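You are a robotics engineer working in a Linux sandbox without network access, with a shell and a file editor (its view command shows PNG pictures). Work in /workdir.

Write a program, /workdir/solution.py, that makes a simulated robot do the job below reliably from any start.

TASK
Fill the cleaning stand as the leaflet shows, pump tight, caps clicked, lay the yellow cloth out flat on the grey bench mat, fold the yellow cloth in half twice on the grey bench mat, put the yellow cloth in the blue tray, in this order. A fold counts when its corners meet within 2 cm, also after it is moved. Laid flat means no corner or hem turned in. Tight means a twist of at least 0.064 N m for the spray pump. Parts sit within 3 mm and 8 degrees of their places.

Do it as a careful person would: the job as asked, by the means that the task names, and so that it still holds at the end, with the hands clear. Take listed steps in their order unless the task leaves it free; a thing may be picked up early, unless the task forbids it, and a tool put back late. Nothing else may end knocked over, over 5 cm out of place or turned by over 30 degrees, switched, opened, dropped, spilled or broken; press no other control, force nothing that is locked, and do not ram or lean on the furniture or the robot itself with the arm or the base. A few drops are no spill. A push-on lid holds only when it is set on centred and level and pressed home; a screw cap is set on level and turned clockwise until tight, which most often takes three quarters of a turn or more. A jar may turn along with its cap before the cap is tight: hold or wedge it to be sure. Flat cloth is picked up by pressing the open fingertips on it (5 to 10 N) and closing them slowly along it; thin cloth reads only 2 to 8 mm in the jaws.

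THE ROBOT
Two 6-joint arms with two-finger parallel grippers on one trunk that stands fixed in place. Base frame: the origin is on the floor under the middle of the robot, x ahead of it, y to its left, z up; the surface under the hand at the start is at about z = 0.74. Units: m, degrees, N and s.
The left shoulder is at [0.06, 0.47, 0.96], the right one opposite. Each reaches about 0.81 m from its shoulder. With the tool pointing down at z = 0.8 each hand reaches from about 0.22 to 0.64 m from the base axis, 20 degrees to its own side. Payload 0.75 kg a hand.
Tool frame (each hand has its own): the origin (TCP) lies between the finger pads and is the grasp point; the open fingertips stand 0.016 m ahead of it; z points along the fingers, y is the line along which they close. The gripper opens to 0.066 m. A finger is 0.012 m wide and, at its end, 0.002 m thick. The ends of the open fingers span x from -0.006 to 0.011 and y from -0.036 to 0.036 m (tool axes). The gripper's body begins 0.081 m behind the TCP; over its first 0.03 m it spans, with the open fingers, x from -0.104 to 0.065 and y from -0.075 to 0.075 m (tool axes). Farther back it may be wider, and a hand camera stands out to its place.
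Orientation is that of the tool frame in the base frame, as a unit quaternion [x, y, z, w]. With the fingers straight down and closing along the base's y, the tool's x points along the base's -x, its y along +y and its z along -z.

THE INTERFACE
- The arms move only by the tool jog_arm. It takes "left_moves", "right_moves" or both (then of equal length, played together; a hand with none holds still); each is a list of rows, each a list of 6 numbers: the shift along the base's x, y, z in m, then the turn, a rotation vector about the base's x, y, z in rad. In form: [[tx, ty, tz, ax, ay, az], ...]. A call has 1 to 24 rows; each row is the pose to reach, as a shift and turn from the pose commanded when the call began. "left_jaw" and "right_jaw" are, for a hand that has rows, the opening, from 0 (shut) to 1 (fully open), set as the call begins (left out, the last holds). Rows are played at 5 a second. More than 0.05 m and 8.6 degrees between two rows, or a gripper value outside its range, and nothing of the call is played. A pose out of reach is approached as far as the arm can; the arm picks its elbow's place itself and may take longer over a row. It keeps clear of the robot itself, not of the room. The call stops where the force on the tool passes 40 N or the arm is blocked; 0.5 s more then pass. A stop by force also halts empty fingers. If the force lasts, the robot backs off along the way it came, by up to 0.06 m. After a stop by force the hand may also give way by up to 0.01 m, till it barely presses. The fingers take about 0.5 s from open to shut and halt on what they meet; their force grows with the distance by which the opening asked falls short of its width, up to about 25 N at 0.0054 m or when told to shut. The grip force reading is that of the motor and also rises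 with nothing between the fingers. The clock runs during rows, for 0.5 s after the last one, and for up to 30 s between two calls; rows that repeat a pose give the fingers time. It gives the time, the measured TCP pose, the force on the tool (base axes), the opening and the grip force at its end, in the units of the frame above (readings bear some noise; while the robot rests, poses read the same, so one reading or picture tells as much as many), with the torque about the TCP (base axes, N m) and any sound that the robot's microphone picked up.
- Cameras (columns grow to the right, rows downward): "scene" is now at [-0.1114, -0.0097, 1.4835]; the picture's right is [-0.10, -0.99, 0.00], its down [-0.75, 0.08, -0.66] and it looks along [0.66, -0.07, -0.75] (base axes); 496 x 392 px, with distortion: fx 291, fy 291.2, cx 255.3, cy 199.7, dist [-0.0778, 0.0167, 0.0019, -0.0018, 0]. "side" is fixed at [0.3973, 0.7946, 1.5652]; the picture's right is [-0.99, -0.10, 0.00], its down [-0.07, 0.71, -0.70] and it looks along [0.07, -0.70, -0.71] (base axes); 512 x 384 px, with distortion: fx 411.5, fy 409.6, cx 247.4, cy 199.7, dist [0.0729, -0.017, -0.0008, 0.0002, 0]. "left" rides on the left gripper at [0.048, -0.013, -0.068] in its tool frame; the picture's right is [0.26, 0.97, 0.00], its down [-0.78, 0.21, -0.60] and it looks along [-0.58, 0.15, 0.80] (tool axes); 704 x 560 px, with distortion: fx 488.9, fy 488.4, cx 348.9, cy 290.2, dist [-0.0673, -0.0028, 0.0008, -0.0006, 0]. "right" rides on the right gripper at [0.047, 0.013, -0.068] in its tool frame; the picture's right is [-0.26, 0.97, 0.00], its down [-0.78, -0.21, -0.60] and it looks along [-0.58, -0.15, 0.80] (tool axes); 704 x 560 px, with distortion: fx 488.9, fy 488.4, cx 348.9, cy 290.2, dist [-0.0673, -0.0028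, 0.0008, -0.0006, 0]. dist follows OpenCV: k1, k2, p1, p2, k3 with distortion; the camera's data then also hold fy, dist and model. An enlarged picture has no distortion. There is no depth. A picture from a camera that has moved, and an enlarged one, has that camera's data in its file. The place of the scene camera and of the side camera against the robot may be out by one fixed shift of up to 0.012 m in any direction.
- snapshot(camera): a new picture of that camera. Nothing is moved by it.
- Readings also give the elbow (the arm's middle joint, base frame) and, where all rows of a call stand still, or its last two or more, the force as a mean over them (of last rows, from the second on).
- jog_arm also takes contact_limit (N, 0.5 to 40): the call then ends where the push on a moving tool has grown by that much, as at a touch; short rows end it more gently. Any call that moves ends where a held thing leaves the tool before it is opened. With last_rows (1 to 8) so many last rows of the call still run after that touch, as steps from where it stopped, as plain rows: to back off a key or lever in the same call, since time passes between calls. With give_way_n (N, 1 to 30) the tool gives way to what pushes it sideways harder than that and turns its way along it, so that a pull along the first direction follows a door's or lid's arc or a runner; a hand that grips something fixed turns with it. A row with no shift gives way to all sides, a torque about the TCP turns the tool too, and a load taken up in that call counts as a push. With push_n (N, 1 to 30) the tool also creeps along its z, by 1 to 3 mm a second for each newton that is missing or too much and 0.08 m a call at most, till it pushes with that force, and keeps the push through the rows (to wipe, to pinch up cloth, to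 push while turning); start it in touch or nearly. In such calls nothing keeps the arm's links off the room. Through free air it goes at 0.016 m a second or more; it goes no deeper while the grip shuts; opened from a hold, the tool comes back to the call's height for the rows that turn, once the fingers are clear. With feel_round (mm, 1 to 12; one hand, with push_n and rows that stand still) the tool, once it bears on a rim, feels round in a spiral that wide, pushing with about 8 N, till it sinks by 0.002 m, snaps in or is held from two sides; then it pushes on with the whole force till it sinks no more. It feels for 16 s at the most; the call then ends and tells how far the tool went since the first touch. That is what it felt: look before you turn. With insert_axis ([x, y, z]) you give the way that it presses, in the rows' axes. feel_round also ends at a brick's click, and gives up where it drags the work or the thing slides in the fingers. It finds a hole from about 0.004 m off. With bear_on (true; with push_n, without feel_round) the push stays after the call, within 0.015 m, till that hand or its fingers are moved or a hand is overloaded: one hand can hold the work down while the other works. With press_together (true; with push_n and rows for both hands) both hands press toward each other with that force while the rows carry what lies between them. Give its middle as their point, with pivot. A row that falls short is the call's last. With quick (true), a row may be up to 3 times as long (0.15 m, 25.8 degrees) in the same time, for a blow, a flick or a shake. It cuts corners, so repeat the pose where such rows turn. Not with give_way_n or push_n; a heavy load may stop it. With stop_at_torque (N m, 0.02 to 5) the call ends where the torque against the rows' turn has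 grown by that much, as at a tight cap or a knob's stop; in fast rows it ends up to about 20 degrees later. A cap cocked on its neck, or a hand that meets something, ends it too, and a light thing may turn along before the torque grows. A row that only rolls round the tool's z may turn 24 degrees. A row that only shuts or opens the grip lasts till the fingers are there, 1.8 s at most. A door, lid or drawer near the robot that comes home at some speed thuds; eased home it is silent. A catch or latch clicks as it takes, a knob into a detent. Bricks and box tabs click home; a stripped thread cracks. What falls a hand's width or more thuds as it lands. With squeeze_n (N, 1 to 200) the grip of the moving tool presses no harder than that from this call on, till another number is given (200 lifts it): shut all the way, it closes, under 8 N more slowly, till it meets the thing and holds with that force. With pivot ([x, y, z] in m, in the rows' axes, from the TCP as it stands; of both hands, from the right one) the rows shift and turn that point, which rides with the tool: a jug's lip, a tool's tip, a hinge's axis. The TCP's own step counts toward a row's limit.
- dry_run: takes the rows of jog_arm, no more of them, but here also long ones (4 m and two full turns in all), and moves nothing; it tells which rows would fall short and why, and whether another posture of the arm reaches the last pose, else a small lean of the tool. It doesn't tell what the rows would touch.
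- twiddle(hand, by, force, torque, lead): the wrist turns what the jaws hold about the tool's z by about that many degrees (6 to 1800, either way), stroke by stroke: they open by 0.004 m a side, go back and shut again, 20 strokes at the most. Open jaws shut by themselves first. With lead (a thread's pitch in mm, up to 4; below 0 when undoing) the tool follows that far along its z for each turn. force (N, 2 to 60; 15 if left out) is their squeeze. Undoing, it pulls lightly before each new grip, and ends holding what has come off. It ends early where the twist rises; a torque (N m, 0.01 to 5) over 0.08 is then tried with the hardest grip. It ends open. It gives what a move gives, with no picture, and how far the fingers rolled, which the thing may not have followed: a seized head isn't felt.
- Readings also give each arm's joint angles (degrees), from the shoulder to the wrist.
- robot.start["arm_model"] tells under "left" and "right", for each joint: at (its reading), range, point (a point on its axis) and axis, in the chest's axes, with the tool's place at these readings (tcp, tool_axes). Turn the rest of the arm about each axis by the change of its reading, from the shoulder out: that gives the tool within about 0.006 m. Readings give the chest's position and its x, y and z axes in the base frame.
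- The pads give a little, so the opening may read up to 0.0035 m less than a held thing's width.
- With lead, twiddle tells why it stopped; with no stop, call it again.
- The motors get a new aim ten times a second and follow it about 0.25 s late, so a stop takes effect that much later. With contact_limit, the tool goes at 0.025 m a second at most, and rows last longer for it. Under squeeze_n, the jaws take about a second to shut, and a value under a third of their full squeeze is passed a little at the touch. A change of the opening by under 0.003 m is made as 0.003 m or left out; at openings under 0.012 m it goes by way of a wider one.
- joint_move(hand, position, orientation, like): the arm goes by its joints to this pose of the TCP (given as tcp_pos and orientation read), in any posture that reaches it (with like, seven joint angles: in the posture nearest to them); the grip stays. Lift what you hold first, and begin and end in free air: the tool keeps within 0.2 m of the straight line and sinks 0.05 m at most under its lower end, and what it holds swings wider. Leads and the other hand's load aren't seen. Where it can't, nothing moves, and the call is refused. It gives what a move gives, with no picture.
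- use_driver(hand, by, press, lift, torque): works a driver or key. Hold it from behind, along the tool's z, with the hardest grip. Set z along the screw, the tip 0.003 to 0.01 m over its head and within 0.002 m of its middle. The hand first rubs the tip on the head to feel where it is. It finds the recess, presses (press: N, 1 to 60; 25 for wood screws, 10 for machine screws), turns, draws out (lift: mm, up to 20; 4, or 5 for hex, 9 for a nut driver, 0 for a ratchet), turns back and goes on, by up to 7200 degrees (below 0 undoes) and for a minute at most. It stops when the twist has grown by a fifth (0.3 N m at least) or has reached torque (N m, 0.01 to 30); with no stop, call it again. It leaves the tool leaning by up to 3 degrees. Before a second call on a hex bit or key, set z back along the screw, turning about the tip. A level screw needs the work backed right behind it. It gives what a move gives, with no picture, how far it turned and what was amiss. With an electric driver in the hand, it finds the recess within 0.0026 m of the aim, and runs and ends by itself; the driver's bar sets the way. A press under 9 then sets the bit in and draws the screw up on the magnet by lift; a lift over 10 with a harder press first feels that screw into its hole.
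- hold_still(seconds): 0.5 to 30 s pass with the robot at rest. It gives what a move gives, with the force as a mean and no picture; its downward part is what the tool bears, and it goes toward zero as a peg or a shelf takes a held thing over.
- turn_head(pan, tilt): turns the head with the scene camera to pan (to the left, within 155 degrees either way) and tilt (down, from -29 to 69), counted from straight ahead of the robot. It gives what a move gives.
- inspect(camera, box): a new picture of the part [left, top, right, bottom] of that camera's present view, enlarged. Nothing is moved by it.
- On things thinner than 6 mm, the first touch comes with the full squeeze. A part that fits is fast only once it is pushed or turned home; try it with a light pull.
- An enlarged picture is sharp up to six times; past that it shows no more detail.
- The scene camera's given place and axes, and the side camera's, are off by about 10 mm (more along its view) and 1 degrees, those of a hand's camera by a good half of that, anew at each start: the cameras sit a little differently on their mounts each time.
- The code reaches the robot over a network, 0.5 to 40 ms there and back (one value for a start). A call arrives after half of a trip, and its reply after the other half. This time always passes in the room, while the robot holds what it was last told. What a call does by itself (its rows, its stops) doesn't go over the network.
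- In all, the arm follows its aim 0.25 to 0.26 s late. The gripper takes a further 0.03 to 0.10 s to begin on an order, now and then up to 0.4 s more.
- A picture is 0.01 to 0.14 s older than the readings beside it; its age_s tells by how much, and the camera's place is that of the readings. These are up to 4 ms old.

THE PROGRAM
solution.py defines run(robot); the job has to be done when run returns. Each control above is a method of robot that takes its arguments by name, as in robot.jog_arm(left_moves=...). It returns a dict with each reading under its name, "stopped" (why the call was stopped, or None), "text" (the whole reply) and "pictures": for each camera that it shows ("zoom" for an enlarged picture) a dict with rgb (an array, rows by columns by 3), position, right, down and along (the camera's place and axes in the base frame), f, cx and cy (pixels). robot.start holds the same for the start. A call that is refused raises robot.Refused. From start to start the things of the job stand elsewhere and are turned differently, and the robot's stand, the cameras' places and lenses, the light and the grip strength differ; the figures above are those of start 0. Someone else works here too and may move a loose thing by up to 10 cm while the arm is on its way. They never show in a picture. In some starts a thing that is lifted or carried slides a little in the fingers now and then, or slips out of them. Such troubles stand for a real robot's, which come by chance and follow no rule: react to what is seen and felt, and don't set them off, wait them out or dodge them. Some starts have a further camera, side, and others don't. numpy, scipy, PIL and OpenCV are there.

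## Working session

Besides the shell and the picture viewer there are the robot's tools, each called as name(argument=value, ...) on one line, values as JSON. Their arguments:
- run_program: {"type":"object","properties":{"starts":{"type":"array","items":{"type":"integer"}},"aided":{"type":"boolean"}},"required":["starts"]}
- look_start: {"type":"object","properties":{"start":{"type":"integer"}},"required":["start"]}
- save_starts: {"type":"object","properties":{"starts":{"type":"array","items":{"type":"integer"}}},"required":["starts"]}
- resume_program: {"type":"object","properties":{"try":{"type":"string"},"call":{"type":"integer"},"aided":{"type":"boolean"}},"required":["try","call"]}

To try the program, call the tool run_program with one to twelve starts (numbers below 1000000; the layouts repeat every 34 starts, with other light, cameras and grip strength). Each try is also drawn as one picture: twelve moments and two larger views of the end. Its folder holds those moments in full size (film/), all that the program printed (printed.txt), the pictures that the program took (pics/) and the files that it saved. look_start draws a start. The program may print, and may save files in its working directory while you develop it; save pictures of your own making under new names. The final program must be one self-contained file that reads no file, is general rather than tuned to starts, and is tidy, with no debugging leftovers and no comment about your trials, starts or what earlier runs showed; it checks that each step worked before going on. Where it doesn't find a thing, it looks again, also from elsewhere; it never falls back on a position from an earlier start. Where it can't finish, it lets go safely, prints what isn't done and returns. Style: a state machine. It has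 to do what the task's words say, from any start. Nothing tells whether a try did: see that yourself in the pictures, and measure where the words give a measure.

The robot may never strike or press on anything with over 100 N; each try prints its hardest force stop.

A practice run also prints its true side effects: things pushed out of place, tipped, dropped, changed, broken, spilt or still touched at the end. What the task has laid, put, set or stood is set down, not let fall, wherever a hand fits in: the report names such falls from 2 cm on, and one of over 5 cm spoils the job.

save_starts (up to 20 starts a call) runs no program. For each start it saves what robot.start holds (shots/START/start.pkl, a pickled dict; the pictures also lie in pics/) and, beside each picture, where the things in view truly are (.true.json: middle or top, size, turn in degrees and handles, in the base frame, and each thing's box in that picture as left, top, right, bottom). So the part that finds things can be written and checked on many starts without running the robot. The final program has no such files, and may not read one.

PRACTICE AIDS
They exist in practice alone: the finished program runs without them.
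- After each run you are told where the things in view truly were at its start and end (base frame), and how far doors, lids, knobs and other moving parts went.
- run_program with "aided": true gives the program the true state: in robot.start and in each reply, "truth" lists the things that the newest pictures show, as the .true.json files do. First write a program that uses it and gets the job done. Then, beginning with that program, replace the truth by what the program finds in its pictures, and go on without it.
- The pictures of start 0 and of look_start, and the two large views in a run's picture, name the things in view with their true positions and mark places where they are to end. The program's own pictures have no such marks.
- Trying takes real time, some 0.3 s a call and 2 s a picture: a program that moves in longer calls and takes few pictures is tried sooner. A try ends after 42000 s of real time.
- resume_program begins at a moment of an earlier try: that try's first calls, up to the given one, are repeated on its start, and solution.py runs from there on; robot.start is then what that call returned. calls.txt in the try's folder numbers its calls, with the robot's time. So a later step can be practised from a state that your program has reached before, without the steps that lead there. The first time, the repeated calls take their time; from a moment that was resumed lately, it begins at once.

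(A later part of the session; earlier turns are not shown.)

```bash
cd /workdir; cat parts/p00_base.py parts/p10_kin.py parts/p40_arm.py
```

```text
"""Fill the cleaning stand, then flatten, fold and put away the yellow cloth.

The program calibrates both arms and the cameras against each other, finds every thing by
fitting its shape to the pictures, and works through the job as a state machine in which
each state checks its own result. Lengths are in metres, angles in radians.
"""
import itertools

import cv2
import numpy as np
from scipy import ndimage
from scipy.optimize import least_squares
from scipy.spatial import cKDTree
from scipy.spatial.transform import Rotation

MM = 1e-3
DEG = np.pi / 180
UP = np.array([0.0, 0.0, 1.0])
TABLE = 0.74
HANDS = ("left", "right")


class Trouble(Exception):
    """A step did not work out; the state machine looks again and retries it."""


def note(*words):
    """Report progress."""
    print(*words)


# ---------------------------------------------------------------- geometry

def unit(v):
    v = np.asarray(v, float)
    return v / np.maximum(np.linalg.norm(v, axis=-1, keepdims=True), 1e-12)


def length(v):
    return np.linalg.norm(v, axis=-1)


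def wrap(angle):
    return (angle + np.pi) % (2 * np.pi) - np.pi


def heading(angle):
    return np.array([np.cos(angle), np.sin(angle), 0.0])


def bearing(v):
    return np.arctan2(v[1], v[0])


def at_height(point, z):
    return np.array([point[0], point[1], z])


def rot_y(a):
    c, s = np.cos(a), np.sin(a)
    return np.array([[c, 0, s], [0, 1, 0], [-s, 0, c]])


def rot_z(a):
    c, s = np.cos(a), np.sin(a)
    return np.array([[c, -s, 0], [s, c, 0], [0, 0, 1]])


def turn(rotvec):
    return cv2.Rodrigues(np.asarray(rotvec, float))[0]


def rotvec_of(matrix):
    return Rotation.from_matrix(matrix).as_rotvec()


def turn_between(a, b):
    """The shortest rotation that takes direction a to direction b."""
    axis = np.cross(a, b)
    return turn(unit(axis) * np.arctan2(length(axis), np.dot(a, b)))


def angle_between(a, b):
    return np.arctan2(length(np.cross(a, b)), np.dot(a, b))


def across(axis):
    """Two unit vectors at right angles to the axis and to each other."""
    first = unit(np.cross(axis, UP if abs(axis[2]) < 0.9 else [1.0, 0.0, 0.0]))
    return first, np.cross(axis, first)


def tool_down(yaw, tilt=0.0):
    """Fingers down, leaning by tilt toward the heading yaw, along which the camera looks."""
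    return rot_z(yaw) @ rot_y(-tilt) @ np.diag([-1.0, 1.0, -1.0])


class Pose:
    """A place p and the axes R, as columns."""

    def __init__(self, p, R):
        self.p = np.array(p, float)
        self.R = np.array(R, float)

    def __mul__(self, other):
        return Pose(self.p + self.R @ other.p, self.R @ other.R)

    def inverse(self):
        return Pose(-self.R.T @ self.p, self.R.T)

    def world(self, points):
        return np.asarray(points) @ self.R.T + self.p

    def local(self, points):
        return (np.asarray(points) - self.p) @ self.R

    def shifted(self, shift):
        return Pose(self.p + shift, self.R)

    def nudged(self, six):
        """Shifted and turned along its own axes."""
        return self * Pose(six[:3], turn(six[3:]))

    def offset_to(self, other):
        """The shift and the rotation vector that lead to the other pose, in base axes."""
        return np.r_[other.p - self.p, rotvec_of(other.R @ self.R.T)]

    def toward(self, other, share):
        step = self.offset_to(other) * share
        return Pose(self.p + step[:3], turn(step[3:]) @ self.R)


# ---------------------------------------------------------------- pictures

class View:
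    """A picture with the pose and the lens of the camera that took it."""

    def __init__(self, picture, pose):
        self.rgb = picture["rgb"]
        self.pose = pose
        self.focal = np.array([picture["f"], picture.get("fy", picture["f"])], float)
        self.centre = np.array([picture["cx"], picture["cy"]], float)
        self.dist = np.array(picture.get("dist", np.zeros(5)), float)
        self.size = np.array(self.rgb.shape[1::-1])
        self.hidden = np.zeros(self.rgb.shape[:2], bool)
        self.cache = {}

    def project(self, points):
        local = self.pose.local(points)
        flat = local[..., :2] / np.maximum(local[..., 2:], 1e-3)
        if self.dist.any():
            k1, k2, p1, p2, k3 = self.dist
            x, y = flat[..., 0], flat[..., 1]
            r2 = np.minimum(x * x + y * y, 2.0)
            gain = 1 + r2 * (k1 + r2 * (k2 + r2 * k3))
            flat = np.stack([x * gain + 2 * p1 * x * y + p2 * (r2 + 2 * x * x),
                             y * gain + 2 * p2 * x * y + p1 * (r2 + 2 * y * y)], -1)
        return flat * self.focal + self.centre

    def undistort(self, pixels):
        flat = (np.asarray(pixels, float) - self.centre) / self.focal
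        if not self.dist.any() or not flat.size:
            return flat
        return cv2.undistortPointsIter(flat.reshape(-1, 1, 2), np.eye(3), self.dist, None, None,
                                       (3, 12, 1e-7)).reshape(flat.shape)

    def rays(self, pixels):
        flat = self.undistort(pixels)
        return unit(np.concatenate([flat, np.ones_like(flat[..., :1])], -1) @ self.pose.R.T)

    def on_level(self, pixels, z):
        """Where the rays through these pixels meet the height z."""
        rays = self.rays(pixels)
        return self.pose.p + rays * ((z - self.pose.p[2]) / rays[..., 2])[..., None]

    def shows(self, pixels, margin=0):
        """Which pixels lie in the picture and are not hidden by the robot."""
        inside = ((pixels >= margin) & (pixels <= self.size - 1 - margin)).all(-1)
        return inside & ~self.pick(self.hidden, pixels)

    def pick(self, image, pixels):
        at = np.clip(np.rint(pixels), 0, self.size - 1).astype(int)
        return image[at[..., 1], at[..., 0]]

    def pixel_size(self, point):
        return length(point - self.pose.p) / self.focal[0]


def sample(image, pixels):
    """The image's values at an array (rows, columns, 2) of places between pixels."""
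    at = np.ascontiguousarray(pixels, np.float32)
    return cv2.remap(image, at, None, cv2.INTER_LINEAR, borderMode=cv2.BORDER_REPLICATE)


def given_pose(picture):
    u, _, v = np.linalg.svd(np.c_[picture["right"], picture["down"], picture["along"]])
    return Pose(picture["position"], u @ v)


# ---------------------------------------------------------------- the arms' build

SHOULDER = {"left": np.array([0.06, 0.47, 0.96]), "right": np.array([0.06, -0.47, 0.96])}
UPPER_ARM, FOREARM, WRIST_TO_TCP = 0.30585, 0.3, 0.2
ELBOW_CRANK = 11.23 * DEG
JAW_SPAN = 0.066
CAMERA_MOUNT = {
    "left": Pose([0.0476, -0.0126, -0.0685], turn(np.array([-31.15, -23.96, 72.43]) * DEG)),
    "right": Pose([0.0476, 0.0126, -0.0683], turn(np.array([-25.63, -33.39, 100.81]) * DEG)),
}


def chain(hand, q):
    """The elbow, the wrist, the tool's pose and the joints' axes at the joint angles q."""
    waist = rot_z(q[0])
    upper = waist @ rot_y(q[1])
    fore = upper @ rot_y(q[2])
    rolled = fore @ rot_z(q[3])
    tool = rolled @ rot_y(q[4]) @ rot_z(q[5])
    elbow = SHOULDER[hand] + upper[:, 2] * UPPER_ARM
    wrist = elbow + fore[:, 2] * FOREARM
    axes = np.array([UP, waist[:, 1], waist[:, 1], fore[:, 2], rolled[:, 1], tool[:, 2]])
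    return elbow, wrist, Pose(wrist + tool[:, 2] * WRIST_TO_TCP, tool), axes


def forward(hand, q):
    return chain(hand, q)[2]


def jacobian(hand, q):
    elbow, wrist, tool, axes = chain(hand, q)
    pivots = np.array([SHOULDER[hand], SHOULDER[hand], elbow, wrist, wrist, wrist])
    return np.r_[np.cross(axes, tool.p - pivots).T, axes.T]


def inverse(hand, pose):
    """Joint angles for a tool pose, elbow up; the arm is straight where it falls short."""
    to_wrist = pose.p - pose.R[:, 2] * WRIST_TO_TCP - SHOULDER[hand]
    cosine = (to_wrist @ to_wrist - UPPER_ARM ** 2 - FOREARM ** 2) / (2 * UPPER_ARM * FOREARM)
    elbow = np.arccos(min(1.0, max(-1.0, cosine)))
    waist = bearing(to_wrist)
    shoulder = (np.arctan2(np.hypot(*to_wrist[:2]), to_wrist[2])
                - np.arctan2(FOREARM * np.sin(elbow), UPPER_ARM + FOREARM * np.cos(elbow)))
    m = (rot_z(waist) @ rot_y(shoulder + elbow)).T @ pose.R
    return np.array([waist, shoulder, elbow, np.arctan2(m[1, 2], m[0, 2]),
                     np.arccos(min(1.0, max(-1.0, m[2, 2]))), np.arctan2(m[2, 1], -m[2, 0])])


def read_joints(hand, reply):
    """The motors' angles, from the joint readings and the tool pose reading together."""
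    a = np.array(reply[hand + "_joint angles"]) * DEG
    side = -1 if hand == "left" else 1
    q = np.array([side * a[0], a[1] + ELBOW_CRANK, a[3] - ELBOW_CRANK, side * a[4], a[5], side * a[6]])
    read = Pose(reply[hand + "_tcp_pos"], Rotation.from_quat(reply[hand + "_orientation"]).as_matrix())
    weights = np.repeat([1 / (0.25 * MM), 1 / (0.06 * DEG)], 3)
    rows = np.r_[jacobian(hand, q) * weights[:, None], np.eye(6) / (0.03 * DEG)]
    misses = np.r_[forward(hand, q).offset_to(read) * weights, np.zeros(6)]
    return q + np.linalg.lstsq(rows, misses, rcond=None)[0]


# ---------------------------------------------------------------- moving the arms

ROW_SHIFT, ROW_TURN, MOST_ROWS = 0.048, 8.3 * DEG, 24


class Arm:
    """One arm: where it truly is, and how far its soft, rubbing joints have to be led."""

    def __init__(self, hand, calibration, reply):
        self.hand = hand
        self.calibration = calibration
        self.read(reply)
        self.aim = self.q.copy()
        self.lean = np.zeros(6)
        self.goal = self.pose
        self.anchored = False

    def read(self, reply):
        self.q = read_joints(self.hand, reply)
        self.width = reply[self.hand + "_grip_width"]
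        self.force = np.array(reply[self.hand + "_contact_force"])

    @property
    def pose(self):
        return forward(self.hand, self.q + self.calibration.offsets(self.hand))

    def joints_for(self, pose):
        return inverse(self.hand, pose) - self.calibration.offsets(self.hand)

    def give(self, q):
        """How far each joint sags under its aim, and the half width of its friction band."""
        _, wrist, tool, axes = chain(self.hand, q)
        lever = (length((wrist - SHOULDER[self.hand])[:2]) + length((tool.p - SHOULDER[self.hand])[:2])) / 2
        hanging = -np.cross(axes[3:5], tool.p - wrist)[:, 2]
        sag = np.array([0, 3.0 * lever - 0.15, 0.4, 1.7 * hanging[0], 1.7 * hanging[1] - 0.05, 0])
        band = np.array([0.33, 0.45 + 1.6 * lever, 0.6, 0.5, 0.4, 0.4])
        return sag * DEG, band * DEG

    def aims_along(self, poses):
        """Joint aims that lead the true tool through the poses."""
        aims, place = [], self.q.copy()
        for pose in poses:
            q = self.joints_for(pose)
            sag, band = self.give(q)
            moves = np.abs(q - place) > 0.08 * DEG
            self.lean = np.where(moves, np.sign(q - place), self.lean * 0.7)
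            place = np.where(moves, q, place)
            aims.append(q - sag + self.lean * band)
        return aims

    def correcting_aim(self, pose):
        """The aim that takes each joint the rest of the way from where it has stuck."""
        q = self.joints_for(pose)
        sag, band = self.give(q)
        side = np.sign(q - self.q)
        lead = self.aim + sag - self.q
        moves = np.abs(q - self.q) > np.array([0.06, 0.07, 0.07, 0.12, 0.12, 0.3]) * DEG
        self.lean = np.where(moves, side, self.lean)
        return np.where(moves, q - sag + side * np.maximum(0.85 * band, side * lead), self.aim)

    def path_to(self, pose, step, ease=True):
        """Poses on the straight way there, turning the way round that the wrist can go."""
        start = self.pose
        a, b = inverse(self.hand, start), inverse(self.hand, pose)
        move = start.offset_to(pose)
        halfway = forward(self.hand, (a + b) / 2).R
        other = move[3:] - 2 * np.pi * unit(move[3:])
        if length(move[3:]) > 1.5 and (length(rotvec_of(turn(other / 2) @ start.R @ halfway.T))
                                       < length(rotvec_of(turn(move[3:] / 2) @ start.R @ halfway.T))):
            move[3:] = other
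        rows = max(length(move[:3]) / step, length(move[3:]) / (7.5 * DEG))
        count = max(1, int(np.ceil(rows)))
        shares = np.arange(1, count + 1) / count
        if ease and rows > 0.5 and step > 0.015:
            shares = np.r_[shares[:-1], 1 - 0.2 / count, 1]
        return [Pose(start.p + move[:3] * s, turn(move[3:] * s) @ start.R) for s in shares]


class Cell:
    """The robot with both arms and its cameras."""

    def __init__(self, robot):
        self.robot = robot
        self.calibration = Calibration()
        self.arms = {hand: Arm(hand, self.calibration, robot.start) for hand in HANDS}
        self.scene = robot.start["pictures"]["scene"]
        self.lens = {camera: robot.start["pictures"][camera] for camera in HANDS}
        self.heard = ""

    def call(self, control, **arguments):
        try:
            reply = getattr(self.robot, control)(**arguments)
        except self.robot.Refused as refusal:
            raise Trouble(f"{control} was refused: {refusal}") from refusal
        for arm in self.arms.values():
            if arm.hand + "_tcp_pos" in reply:
                arm.read(reply)
        self.heard += reply["text"]
        return reply

    def anchor(self, hand, pose):
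        """Go there by the joints, through free air; afterwards the commanded pose is known."""
        arm = self.arms[hand]
        aim = arm.aims_along([pose])[-1]
        commanded = forward(hand, aim)
        self.call("joint_move", hand=hand, position=commanded.p.tolist(),
                  orientation=Rotation.from_matrix(commanded.R).as_quat().tolist())
        arm.aim, arm.goal, arm.anchored = aim, pose, True

    def play(self, aims, jaws=None, **options):
        """Send joint aims, a list for each hand, as rows; returns why the robot stopped, if it did."""
        count = max(len(own) for own in aims.values())
        rows = {hand: [self.arms[hand].aim] for hand in aims}
        for k in range(count):
            ends = {hand: own[min(k, len(own) - 1)] for hand, own in aims.items()}
            steps = [forward(hand, rows[hand][-1]).offset_to(forward(hand, ends[hand])) for hand in aims]
            parts = int(max(max(length(s[:3]) / ROW_SHIFT, length(s[3:]) / ROW_TURN) for s in steps)) + 1
            for hand in aims:
                rows[hand] += list(np.linspace(rows[hand][-1], ends[hand], parts + 1)[1:])
        pending = {hand: own[1:] for hand, own in rows.items()}
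        while any(pending.values()):
            arguments = dict(options)
            for hand in aims:
                arm, batch = self.arms[hand], pending[hand][:MOST_ROWS]
                start = forward(hand, arm.aim)
                arguments[hand + "_moves"] = [start.offset_to(forward(hand, aim)).tolist() for aim in batch]
                if jaws and hand in jaws:
                    arguments[hand + "_jaw"] = float(np.clip(jaws[hand] / JAW_SPAN, 0, 1))
                arm.aim, pending[hand] = batch[-1], pending[hand][MOST_ROWS:]
            stopped = self.call("jog_arm", **arguments)["stopped"]
            if stopped:
                for hand in aims:
                    arm = self.arms[hand]
                    arm.aim, arm.anchored = arm.q - arm.give(arm.q)[0], False
                return stopped
        return None

    def follow(self, paths, jaws=None, **options):
        """Lead the hands through lists of true poses."""
        aims = {hand: self.arms[hand].aims_along(path) for hand, path in paths.items()}
        for hand, path in paths.items():
            self.arms[hand].goal = path[-1]
        stopped = self.play(aims, jaws, **options)
        if stopped:
            raise Trouble("the move was stopped: " + stopped)

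    def move(self, hand, pose, step=0.04, jaw=None, **options):
        self.follow({hand: self.arms[hand].path_to(pose, step)}, None if jaw is None else {hand: jaw}, **options)

    def move_both(self, poses, step=0.04, jaws=None):
        self.follow({hand: self.arms[hand].path_to(pose, step) for hand, pose in poses.items()}, jaws)

    def settle(self, hand, pose=None, within=0.7 * MM, upright=1.5 * MM, tries=4):
        """Work the joints' friction off until the tool is at the pose."""
        arm = self.arms[hand]
        arm.goal = pose = pose or arm.goal
        for _ in range(tries):
            miss = arm.pose.offset_to(pose)
            if length(miss[:2]) < within and abs(miss[2]) < upright and length(miss[3:]) < 0.7 * DEG:
                break
            self.play({hand: [arm.correcting_aim(pose)]})

    def set_jaw(self, hand, width, rows=2, **options):
        self.play({hand: [self.arms[hand].aim] * rows}, {hand: width}, **options)

    def shot(self, camera, box=None):
        """A new picture, or an enlarged part of it, as (camera, basis of its pose, view)."""
        if box is None:
            picture = self.call("snapshot", camera=camera)["pictures"][camera]
        else:
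            picture = self.call("inspect", camera=camera, box=[int(round(b)) for b in box])["pictures"]["zoom"]
        if camera == "scene" and box is None:
            self.scene = picture
        basis = given_pose(picture) if camera == "scene" else self.arms[camera].q
        return camera, basis, View(picture, self.calibration.camera_pose(camera, basis))

    def box_around(self, camera, points, margin):
        """The part of a camera's present view that holds the points, with a margin in metres."""
        if camera == "scene":
            view = View(self.scene, self.calibration.camera_pose("scene", given_pose(self.scene)))
        else:
            view = View(self.lens[camera], self.calibration.camera_pose(camera, self.arms[camera].q))
        points = np.reshape(points, (-1, 3))
        pixels = view.project(points)
        half = np.ptp(pixels, axis=0) / 2 + margin / view.pixel_size(points.mean(0))
        half = view.size * np.clip((half / view.size).max(), 1 / 12, 0.5)
        middle = np.clip((pixels.min(0) + pixels.max(0)) / 2, half, view.size - half)
        return np.r_[middle - half, middle + half]


def looking_at(hand, place, yaw, target):
    """The tool pose at this place whose camera has the target between and above the fingers."""
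    pose = Pose(place, tool_down(yaw))
    for _ in range(3):
        camera = pose * CAMERA_MOUNT[hand]
        pose.R = turn_between(camera.R @ unit([0, -0.08, 1]), unit(target - camera.p)) @ pose.R
    return pose
```

```bash
cd /workdir; cat parts/p30_calib.py parts/p31_fingers.py; for f in dev/build.py dev/mk.py dev/harness.py dev/e_common.py dev/e1.py dev/mont.py dev/tab.py; do echo "# $f"; cat $f; done
```

```text
# ---------------------------------------------------------------- calibration

class Calibration:
    """The joints' zero errors and the errors of the cameras' mounts.

    They are found by bundle adjustment from features that the pictures share, together with
    the outline of each hand's own fingers.
    """

    ARM_SPREAD = np.r_[np.array([2, 0.7, 0.7, 4, 3, 3]) * DEG, [5 * MM] * 3, [0.7 * DEG] * 3]
    SPREAD = np.r_[ARM_SPREAD, ARM_SPREAD, [15 * MM] * 3, [1.2 * DEG] * 3]
    SHOT_SPREAD = np.repeat([0.25 * MM, 0.05 * DEG], 3)
    START = {"left": 0, "right": 12, "scene": 24}

    def __init__(self):
        self.values = np.zeros(30)
        self.landmarks = np.zeros((0, 3))

    def offsets(self, hand):
        return self.values[self.START[hand]:][:6]

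    def mount(self, hand, values=None):
        values = self.values if values is None else values
        return CAMERA_MOUNT[hand].nudged(values[self.START[hand] + 6:][:6])

    def camera_pose(self, camera, basis, values=None):
        """The true pose of a camera; basis is the arm's joint reading or the scene camera's given pose."""
        values = self.values if values is None else values
        own = values[self.START[camera]:][:6]
        if camera == "scene":
            return basis.nudged(own)
        return forward(camera, basis + own) * self.mount(camera, values)

    def solve(self, shots):
        """Fit everything to shots, a list of (camera, basis, view); returns each shot's support."""
        fingers = {hand: FingerOutline([v for c, _, v in shots if c == hand]) for hand in HANDS}
        for hand in HANDS:
            self.fit_mount(hand, fingers[hand])
        for camera, basis, view in shots:
            view.pose = self.camera_pose(camera, basis)
            if camera in HANDS:
                view.hidden = fingers[camera].hidden
        shot_of, point_of, seen, points = feature_tracks([view for _, _, view in shots])
        if len(points) < 40:
            return np.zeros(len(shots), int)
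        slack = np.zeros((len(shots), 6))
        sharpness = np.array([min(view.focal[0], 700.0) for _, _, view in shots])[shot_of, None] / 0.4
        for tolerance in np.r_[np.geomspace(40, 1.2, 14), [1.2] * 4]:
            poses, slopes = self.linearise(shots, slack)
            axes = np.array([pose.R for pose in poses])[shot_of]
            local = np.einsum("nji,nj->ni", axes, points[point_of] - np.array([p.p for p in poses])[shot_of])
            local[:, 2] = np.maximum(local[:, 2], 0.05)
            miss = (local[:, :2] / local[:, 2:] - seen) * sharpness
            weight = 1 / np.sqrt(1 + (miss ** 2).sum(1, keepdims=True) / tolerance ** 2)
            lens = np.zeros((len(local), 2, 3))
            lens[:, 0, 0] = lens[:, 1, 1] = 1 / local[:, 2]
            lens[:, :, 2] = -local[:, :2] / local[:, 2:] ** 2
            lens *= (sharpness * weight)[:, :, None]
            by_pose = np.concatenate([-lens, np.cross(lens, local[:, None, :])], 2)
            step, point_step = self.schur_step(by_pose @ slopes[shot_of], lens @ axes.transpose(0, 2, 1),
                                               miss * weight, point_of, slack, fingers)
            self.values += step[:30]
            slack += step[30:].reshape(-1, 6)
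            points += point_step
        good = length(miss) < 2.5
        self.landmarks = points[np.bincount(point_of, good) >= 3]
        for (camera, basis, view), own in zip(shots, slack):
            view.pose = self.camera_pose(camera, basis).nudged(own)
        return np.bincount(shot_of[good], minlength=len(shots))

    def linearise(self, shots, slack):
        """Each shot's pose and its slopes, in its own axes, against all unknowns."""
        poses, slopes = [], np.zeros((len(shots), 6, 30 + slack.size))
        for k, (camera, basis, _) in enumerate(shots):
            pose = self.camera_pose(camera, basis)
            for i in self.START[camera] + np.arange(6 if camera == "scene" else 12):
                moved = pose.inverse() * self.camera_pose(camera, basis, self.values + 1e-4 * np.eye(30)[i])
                slopes[k, :, i] = np.r_[moved.p, rotvec_of(moved.R)] / 1e-4
            slopes[k, :, 30 + 6 * k:36 + 6 * k] = np.eye(6)
            poses.append(pose.nudged(slack[k]))
        return poses, slopes

    def schur_step(self, by_unknown, by_point, miss, point_of, slack, fingers):
        count, size = point_of.max() + 1, by_unknown.shape[2]
        point_point, point_unknown, point_miss = np.zeros((count, 3, 3)), np.zeros((count, 3, size)), np.zeros((count, 3))
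        np.add.at(point_point, point_of, by_point.transpose(0, 2, 1) @ by_point)
        np.add.at(point_unknown, point_of, by_point.transpose(0, 2, 1) @ by_unknown)
        np.add.at(point_miss, point_of, np.einsum("nij,ni->nj", by_point, miss))
        point_inverse = np.linalg.inv(point_point + 100 * np.eye(3))
        reduced = point_inverse @ point_unknown
        flat = by_unknown.reshape(-1, size)
        prior = np.r_[self.SPREAD, np.tile(self.SHOT_SPREAD, len(slack))] ** -2.0
        normal = flat.T @ flat - point_unknown.reshape(-1, size).T @ reduced.reshape(-1, size) + np.diag(prior)
        slope = flat.T @ miss.ravel() - reduced.reshape(-1, size).T @ point_miss.ravel()
        slope += prior * np.r_[self.values, slack.ravel()]
        for hand in HANDS:
            own = self.START[hand] + 6 + np.arange(6)
            here = fingers[hand].misses(self.mount(hand))
            rows = np.array([fingers[hand].misses(self.mount(hand, self.values + 1e-5 * np.eye(30)[i])) - here
                             for i in own]).T / 1e-5
            normal[np.ix_(own, own)] += rows.T @ rows
            slope[own] += rows.T @ here
        step = -np.linalg.solve(normal, slope)
        return step, -np.einsum("nij,nj->ni", point_inverse, point_miss) - reduced @ step

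    def fit_mount(self, hand, fingers):
        own = self.START[hand] + 6 + np.arange(6)
        fit = least_squares(lambda x: np.r_[fingers.misses(CAMERA_MOUNT[hand].nudged(x)), x / self.SPREAD[own]],
                            np.zeros(6), x_scale=self.SPREAD[own])
        self.values[own] = fit.x


def feature_tracks(views):
    """Features seen in several views: the view, the point and the ray of each sighting, and the points."""
    sift, matcher = cv2.SIFT_create(900, contrastThreshold=0.02), cv2.BFMatcher()
    found = []
    for view in views:
        free = (~view.hidden).astype(np.uint8)
        keys, descriptors = sift.detectAndCompute(view.rgb, cv2.erode(free, np.ones((13, 13), np.uint8)))
        found.append((view.undistort(np.array([k.pt for k in keys]).reshape(-1, 2) - 0.25), descriptors))
    parent = {}

    def root(node):
        while parent.setdefault(node, node) != node:
            node = parent[node]
        return node

    for i, j in itertools.combinations(range(len(views)), 2):
        if min(len(found[i][0]), len(found[j][0])) < 20 or length(views[i].pose.p - views[j].pose.p) < 0.02:
            continue
        pairs = np.array([(a.queryIdx, a.trainIdx) for a, b in matcher.knnMatch(found[i][1], found[j][1], k=2)
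                          if a.distance < 0.7 * b.distance])
        if len(pairs) < 14:
            continue
        _, agree = cv2.findEssentialMat(found[i][0][pairs[:, 0]], found[j][0][pairs[:, 1]], np.eye(3),
                                        cv2.RANSAC, 0.999, 0.0016)
        if agree is not None and agree.sum() >= 12:
            for a, b in pairs[agree[:, 0] > 0]:
                parent[root((i, a))] = root((j, b))
    tracks = {}
    for node in parent:
        tracks.setdefault(root(node), []).append(node)
    sightings, points = [], []
    for track in tracks.values():
        if len(track) < 3 or len({i for i, _ in track}) < len(track):
            continue
        rays = unit([views[i].pose.R @ np.r_[found[i][0][k], 1] for i, k in track])
        origins = np.array([views[i].pose.p for i, _ in track])
        point, firmness = nearest_to_rays(origins, rays)
        off = length(unit(point - origins) - rays).max()
        if firmness > 0.002 and off < 0.12 and TABLE - 0.08 < point[2] < TABLE + 0.4:
            sightings += [(i, len(points), *found[i][0][k]) for i, k in track]
            points.append(point)
    table = np.array(sightings).reshape(-1, 4)
    return table[:, 0].astype(int), table[:, 1].astype(int), table[:, 2:], np.array(points)


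def nearest_to_rays(origins, rays):
    """The point nearest to all rays, and how firmly their spread of directions fixes it."""
    off_ray = np.eye(3) - rays[:, :, None] * rays[:, None, :]
    total = off_ray.sum(0)
    point = np.linalg.solve(total + 1e-9 * np.eye(3), np.einsum("nij,nj->i", off_ray, origins))
    return point, np.linalg.eigvalsh(total)[0] / len(rays)


FINGER_EDGES = np.array([[[7.89, 37.42, 15], [13.02, 48.09, -10]],
                         [[9, 33.18, 16.35], [-1.5, 33.04, 16.12]],
                         [[-2.35, 33.33, 15], [-11.32, 35.82, -10]]]) * MM


class FingerOutline:
    """The straight edges of a hand's open fingers, from the part of its pictures that stays dark."""

    def __init__(self, views):
        view = views[0]
        bright = cv2.GaussianBlur(np.max([v.rgb.mean(2) for v in views], 0).astype(np.float32), (0, 0), 0.8)
        dark = bright < 0.55 * np.median(bright[:view.size[1] // 5])
        count, labels, stats, _ = cv2.connectedComponentsWithStats(dark.astype(np.uint8))
        largest = 1 + np.argsort(-stats[1:, cv2.CC_STAT_AREA])[:2]
        self.hidden = np.isin(labels, largest)
        self.rays = []
        for label in sorted(largest, key=lambda k: stats[k, cv2.CC_STAT_LEFT]):
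            outline = max(cv2.findContours((labels == label).astype(np.uint8), cv2.RETR_EXTERNAL,
                                           cv2.CHAIN_APPROX_NONE)[0], key=len)[:, 0]
            self.rays.append(self.edges_of(view, bright, outline))

    @staticmethod
    def edges_of(view, bright, outline):
        """Two rays on each of the outer edge, the tip's edge and the inner edge of one finger."""
        top = outline[outline[:, 1].argmin()]
        near = np.roll(outline, len(outline) // 2 - outline[:, 1].argmin(), 0)
        near = near[(length(near - top) < 170) & (near[:, 0] > 3) & (near[:, 0] < view.size[0] - 4)]
        near = near[np.abs(np.arange(len(near)) - length(near - top).argmin()) < 170].astype(float)
        inward = 1 if top[0] < view.size[0] / 2 else -1
        if (near[-1, 0] - near[0, 0]) * inward < 0:
            near = near[::-1]
        first = length(near - top).argmin()
        chord = unit(near[-1] - near[first])
        second = first + np.abs((near[first:] - near[first]) @ [chord[1], -chord[0]]).argmax()
        rays = []
        for part in (near[:first - 7], near[first + 6:second - 4], near[second + 6:]):
            if len(part) < 12:
                return None
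            along = unit(part[-1] - part[0])
            normal = np.array([along[1], -along[0]])
            steps = np.arange(-5, 5.1, 0.5)
            profile = sample(bright, part[:, None] + steps[:, None] * normal)
            share = (profile - profile[:, :1]) / (profile[:, -1:] - profile[:, :1] + 1e-3)
            edge = view.undistort(part + normal * (5.25 - 0.5 * np.clip(share, 0, 1).sum(1))[:, None])
            vx, vy, x, y = cv2.fitLine((edge * 500).astype(np.float32), cv2.DIST_HUBER, 0.3, 0.01, 0.001)[:, 0]
            direction, middle = np.array([vx, vy]), np.array([x, y]) / 500
            rays.append([np.r_[middle + direction * (direction @ (end - middle)), 1] for end in edge[[0, -1]]])
        return np.array(rays)

    def misses(self, mount):
        """How far, in standard errors, the seen edges lie off the fingers' true edges."""
        misses = []
        for rays in self.rays:
            if rays is None:
                continue
            side = np.sign((mount.R @ rays[1, 0])[1] * 0.1 + mount.p[1])
            edges = mount.local(FINGER_EDGES * [1, side, 1])
            planes = unit(np.cross(edges[:, 0], edges[:, 1]))
            misses += list(np.einsum("eij,ej->ei", rays, planes).ravel() / 0.001)
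        return np.array(misses)


# dev/build.py
import glob,sys
def source(): return ''.join(open(f).read() for f in sorted(glob.glob('/workdir/parts/p*.py'))).rstrip()+'\n'
def load():
    import types
    m=types.ModuleType('sol'); sys.modules['sol']=m
    open('/workdir/out/sol_src.py','w').write(source())
    exec(compile(source(),'/workdir/out/sol_src.py','exec'),m.__dict__); return m
# dev/mk.py
"""mk.py exp.py -> solution.py = parts + experiment (which defines exp(robot))"""
import sys,build
src=build.source().replace('def run(robot)','def run_job(robot)')
src+='\n\nimport sys,traceback,pickle,time\nsys.path.insert(0,"/workdir/dev")\nfrom harness import Tap\ncv2.setNumThreads(1)\n'+open(sys.argv[1]).read()+'''
def run(robot):
    global note,TAP
    TAP=Tap(robot); note=TAP.note
    try: exp(TAP)
    except Exception: note(traceback.format_exc())
    TAP.end()
'''
open('/workdir/solution.py','w').write(src); compile(src,'solution.py','exec')
# dev/harness.py
"""Dev wrapper: logs calls and notes; used as solution.py's helper."""
import pickle,time,re,os,sys,traceback
import numpy as np
np.set_printoptions(precision=2,suppress=True,linewidth=220)
class Tap:
    def __init__(s,robot):
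        s.r=robot; s.Refused=robot.Refused; s.start=robot.start; s.n=0; s.t=0; s.f=open('log.pkl','wb'); s.txt=open('notes.txt','w'); s.truth={}; s.t0=time.time(); s.npic=0; s.tag=''
        s.keep('start',{},robot.start)
    def keep(s,name,k,r):
        for t in r.get('truth',[]): s.truth[t['name']]=t
        s.t=r.get('t',s.t); s.last=r
        e={a:b for a,b in r.items() if a!='pictures'}; e['pics']={c:{a:b for a,b in p.items() if a!='rgb'} for c,p in r['pictures'].items()}; e['n']=s.n; e['args']=k
        if name!='start':
            import cv2
            for c,p in r['pictures'].items():
                os.makedirs('img',exist_ok=True); cv2.imwrite('img/%04d.png'%s.n,p['rgb'][...,::-1],[cv2.IMWRITE_PNG_COMPRESSION,1])
        pickle.dump((name,e),s.f); s.f.flush()
        extra=[l for l in r.get('text','').split('\n') if not re.match(r"(t:|left[_ ]|right[_ ]|chest |head pan|taken|[\d.]+ times|truth)",l) and l.strip()]
        if name!='start' and (extra or r.get('stopped')): s.note('  <',name,r.get('stopped') or '','|',' / '.join(extra)[:300])
    def __getattr__(s,name):
        def f(**k):
            try: r=getattr(s.r,name)(**k)
            except s.Refused as e: s.note('  < REFUSED',name,e); raise
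            s.n+=1; s.keep(name,k,r); return r
        return f
    def note(s,*w): print('[%d %.0fs]'%(s.n,s.t),*w,file=s.txt,flush=True)
    def end(s): s.note('END wall %.0f cpu %.0f'%(time.time()-s.t0,time.process_time()))
def read_log(run):
    f=open(run+'/log.pkl','rb'); L=[]
    while True:
        try: L.append(pickle.load(f))
        except Exception: return L
# dev/e_common.py
SURVEY = {"left": [(-0.20, 0.46, 0.97, -50), (-0.30, 0.34, 1.03, -80), (-0.26, 0.17, 0.96, -5), (-0.08, 0.10, 0.96, 60), (-0.07, 0.34, 0.99, -55)],
          "right": [(-0.07, -0.12, 0.96, 40), (-0.08, -0.12, 1.08, 120), (-0.07, -0.30, 0.96, 120), (-0.23, -0.30, 1.02, 30), (-0.29, -0.14, 0.98, 70)]}
PARK={'left':Pose([0.22,0.56,1.05],tool_down(0)),'right':Pose([0.24,-0.52,1.05],tool_down(0))}
def quick_cal(robot):
    c=Cell(robot)
    for h in HANDS: c.anchor(h,PARK[h])
    c.call('turn_head',pan=3,tilt=50); c.shot('scene')
    tx,ty=robot.truth['blue tray']['centre'][:2]; st=np.array([tx+0.09,ty+0.57,0.77])
    shots=[c.shot('scene',c.box_around('scene',st+[-0.1,0,0],0.27)),c.shot('scene',c.box_around('scene',st+[0.1,0,0.08],0.22))]
    for k in range(5):
        P={h:looking_at(h,[st[0]+v[0],v[1],v[2]],v[3]*DEG,st+[0.02,0,0.02]) for h in HANDS for v in [SURVEY[h][k]]}
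        c.move_both(P,0.045); shots+=[c.shot(h) for h in HANDS]
    t=time.time(); sup=c.calibration.solve(shots); v=c.calibration.values
    note('cal',sup,time.time()-t,v[:6]/DEG,v[6:9]/MM,v[12:18]/DEG,v[18:21]/MM,v[24:27]/MM,v[27:]/DEG)
    pickle.dump(v,open('cal.pkl','wb'))
    return c,st
def rep(c,h,tag=''):
    a=c.arms[h]; m=a.goal.offset_to(a.pose)
    note(tag,'p',a.pose.p*1e3,'err',m[:3]*1e3,m[3:]/DEG,'lag',(a.aim-a.q)/DEG,'F',a.force,'w',a.width)
# dev/e1.py
exec(open('/workdir/dev/e_common.py').read())
def exp(robot):
    c,st=quick_cal(robot); T=robot.truth; h='left'; a=c.arms[h]
    c.move('right',PARK['right'])
    rng=np.random.default_rng(0)
    for n in ['spray bottle','swab tube','dust blower','dust brush','spray pump','blue cap','green cap','drilled block','stand']:
        p=np.array(T[n]['centre']) if n in T else st
        for k in range(2):
            az=bearing(p-SHOULDER[h])+(k-0.5)*0.9
            P=looking_at(h,at_height(p-heading(az)*(0.16 if k else 0.09),0.89),az,p)
            c.move(h,P); rep(c,h,n)
            for i in range(3):
                c.settle(h,tries=1,within=0,upright=0); rep(c,h,'   settle')
                if k: break
            note('shot',n); c.shot(h,c.box_around(h,p,{'spray pump':0.06,'blue cap':0.03,'green cap':0.03,'stand':0.14}.get(n,0.075)))
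    for yaw in (0,90,-90):
        P=Pose([0.36,0.0 if yaw>=0 else 0.1,1.1],tool_down(yaw*DEG,0 if yaw else -35*DEG))
        if yaw: P.R=turn(np.array([0,35*DEG,0]))@P.R
        c.move(h,P); note('gripper',yaw); c.shot('scene',c.box_around('scene',a.pose.world([0,0,-0.09]),0.17))
    free=np.array([T['blue tray']['centre'][0]-0.1,T['blue tray']['centre'][1]+0.2,0.77]); h='right'; a=c.arms[h]
    c.move('left',PARK['left']); R=tool_down(bearing(free-SHOULDER[h]))
    c.move(h,Pose(at_height(free,0.9),R),jaw=0.02); c.move(h,Pose(free,R)); c.settle(h); rep(c,h,'above')
    for z in [0.765,0.76,0.757,0.754,0.751,0.748,0.744,0.74,0.735,0.73,0.72,0.71,0.72,0.74,0.75,0.76,0.77]:
        P=Pose(at_height(free,z),R); q=a.joints_for(P); sag,band=a.give(q); a.goal=P
        if z==0.765: a.aims_along([P]); lean=a.lean.copy()
        s=c.play({h:[q-sag+lean*band]*3}); rep(c,h,'press %.3f %s'%(z,s))
    c.move(h,Pose(at_height(free,0.79),R)); c.settle(h); rep(c,h,'up')
    aim=a.aim.copy(); r=c.call('jog_arm',right_moves=[[0,0,-0.005*i,0,0,0] for i in range(1,16)],contact_limit=8); a.aim=aim; rep(c,h,'contact_limit')
    r=c.call('jog_arm',right_moves=[[0,0,0,0,0,0]]*3); rep(c,h,'hold')
    r=c.call('jog_arm',right_moves=[[0,0,0,0,0,0]]*12,push_n=10); rep(c,h,'push10')
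    r=c.call('jog_arm',right_moves=[[0,0,0,0,0,0]]*3); rep(c,h,'hold')
    r=c.call('jog_arm',right_moves=[[0,0,0.03,0,0,0]]*2); rep(c,h,'up30')
    note(c.call('dry_run',right_moves=[[0,0,0,0,0,0]])['text'])
# dev/mont.py
import sys, cv2, numpy as np
def mont(ims, cols, w=None, labels=None):
    if w is None: w=ims[0].shape[1]
    h=int(max(i.shape[0]*w/i.shape[1] for i in ims))
    rows=(len(ims)+cols-1)//cols
    M=np.zeros((rows*h,cols*w,3),np.uint8)
    for k,i in enumerate(ims):
        hh=int(i.shape[0]*w/i.shape[1])
        j=cv2.resize(i,(w,hh),interpolation=cv2.INTER_AREA if w<i.shape[1] else cv2.INTER_CUBIC)
        if labels: cv2.putText(j,str(labels[k]),(4,16),0,0.5,(0,0,255),1,cv2.LINE_AA)
        M[k//cols*h:k//cols*h+hh,k%cols*w:k%cols*w+w]=j
    return M
if __name__=='__main__':
    out=sys.argv[1]; cols=int(sys.argv[2]); w=int(sys.argv[3]); fs=sys.argv[4:]
    cv2.imwrite(out,mont([cv2.imread(f) for f in fs],cols,w,[f[-26:-4] for f in fs]))
# dev/tab.py
import json,glob,pickle
def truth(s):
    T={}
    for f in sorted(glob.glob(f'/workdir/shots/{s}/pics/*.true.json')):
        for t in json.load(open(f))['things']:
            T.setdefault(t['name'],t)
    return T
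if __name__=='__main__':
  names=set()
  for s in range(36):
    T=truth(s); names|=set(T)
    def c(n):
        if n not in T: return '    --      '
        p=T[n].get('centre',T[n].get('top')); return '%.2f,%5.2f'%(p[0],p[1])
    print(s,' | '.join(c(n) for n in ['spray bottle','swab tube','dust blower','dust brush','spray pump','blue cap','green cap','yellow cloth','blue tray','grey bench mat']),T['blue tray']['yaw'],T['blue tray']['foot_top_z'][0],T['drilled block']['yaw'],T['spray pump']['yaw'] if 'spray pump' in T else None,T['yellow cloth']['lies_open'])
  print(names)
```

View /workdir/start0/pics/000_scene.png

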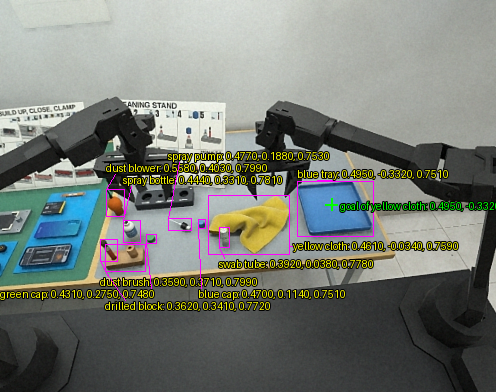

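```bash
cd /workdir; ls runs/006_start0/img | tr '\n' ' '; cd runs/006_start0/img; python3 /workdir/dev/mont.py /workdir/out/m1.png 4 480 0027.png 0030.png 0035.png 0038.png 0043.png 0046.png 0051.png 0054.png;  python3 /workdir/dev/mont.py /workdir/out/m2.png 4 480 0059.png 0062.png 0067.png 0070.png 0075.png 0078.png 0083.png 0086.png; python3 -c "
import cv2; print(cv2.imread('0027.png').shape)"
```

```text
0004.png 0005.png 0006.png 0008.png 0009.png 0011.png 0012.png 0014.png 0015.png 0017.png 0018.png 0020.png 0021.png 0027.png 0030.png 0035.png 0038.png 0043.png 0046.png 0051.png 0054.png 0059.png 0062.png 0067.png 0070.png 0075.png 0078.png 0083.png 0086.png 0091.png 0094.png 0096.png 0098.png 0101.png (563, 704, 3)
```

View /workdir/out/m1.png

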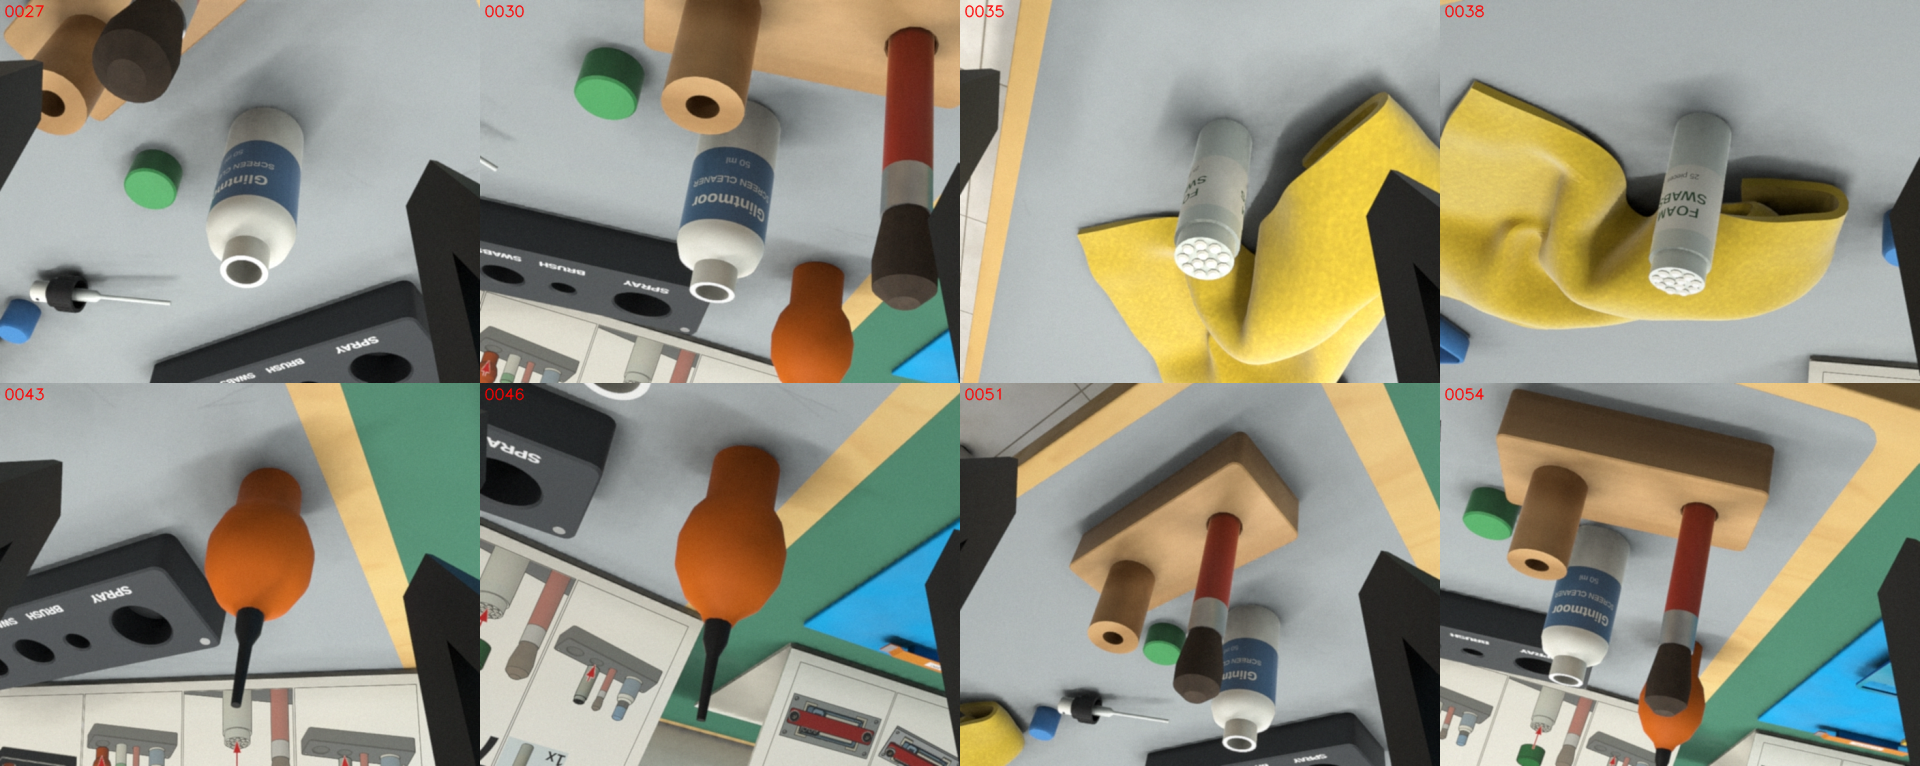

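View /workdir/out/m2.png

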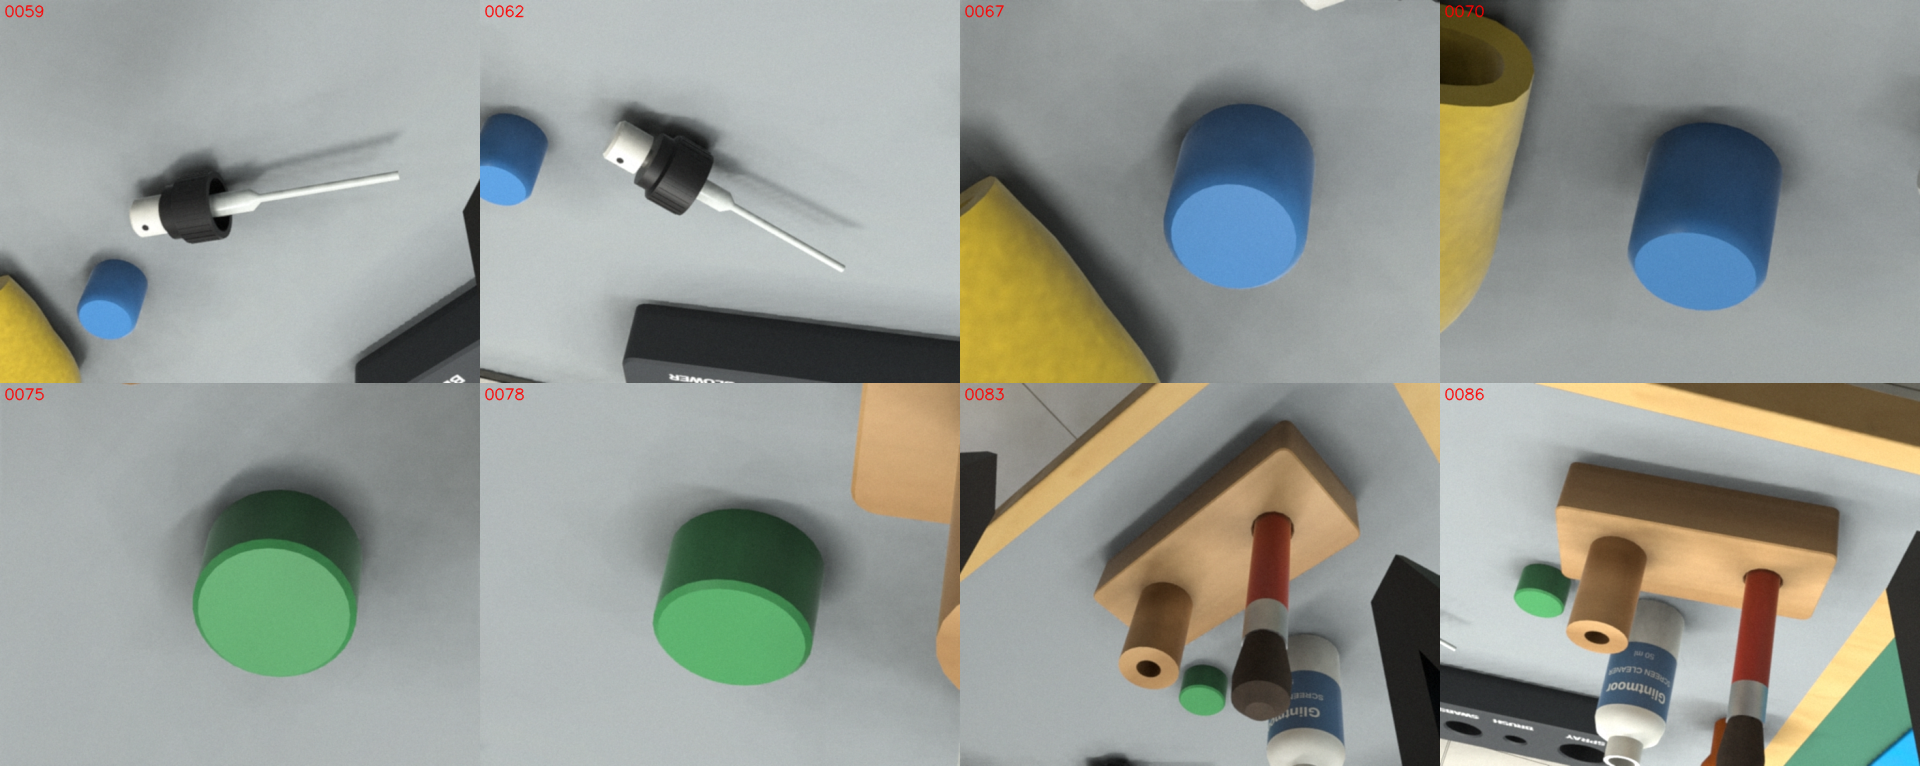

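```bash
cd /workdir/runs/006_start0/img; python3 /workdir/dev/mont.py /workdir/out/m1.png 3 640 0091.png 0094.png 0005.png 0096.png 0098.png 0101.png
```

```text
(no output)
```

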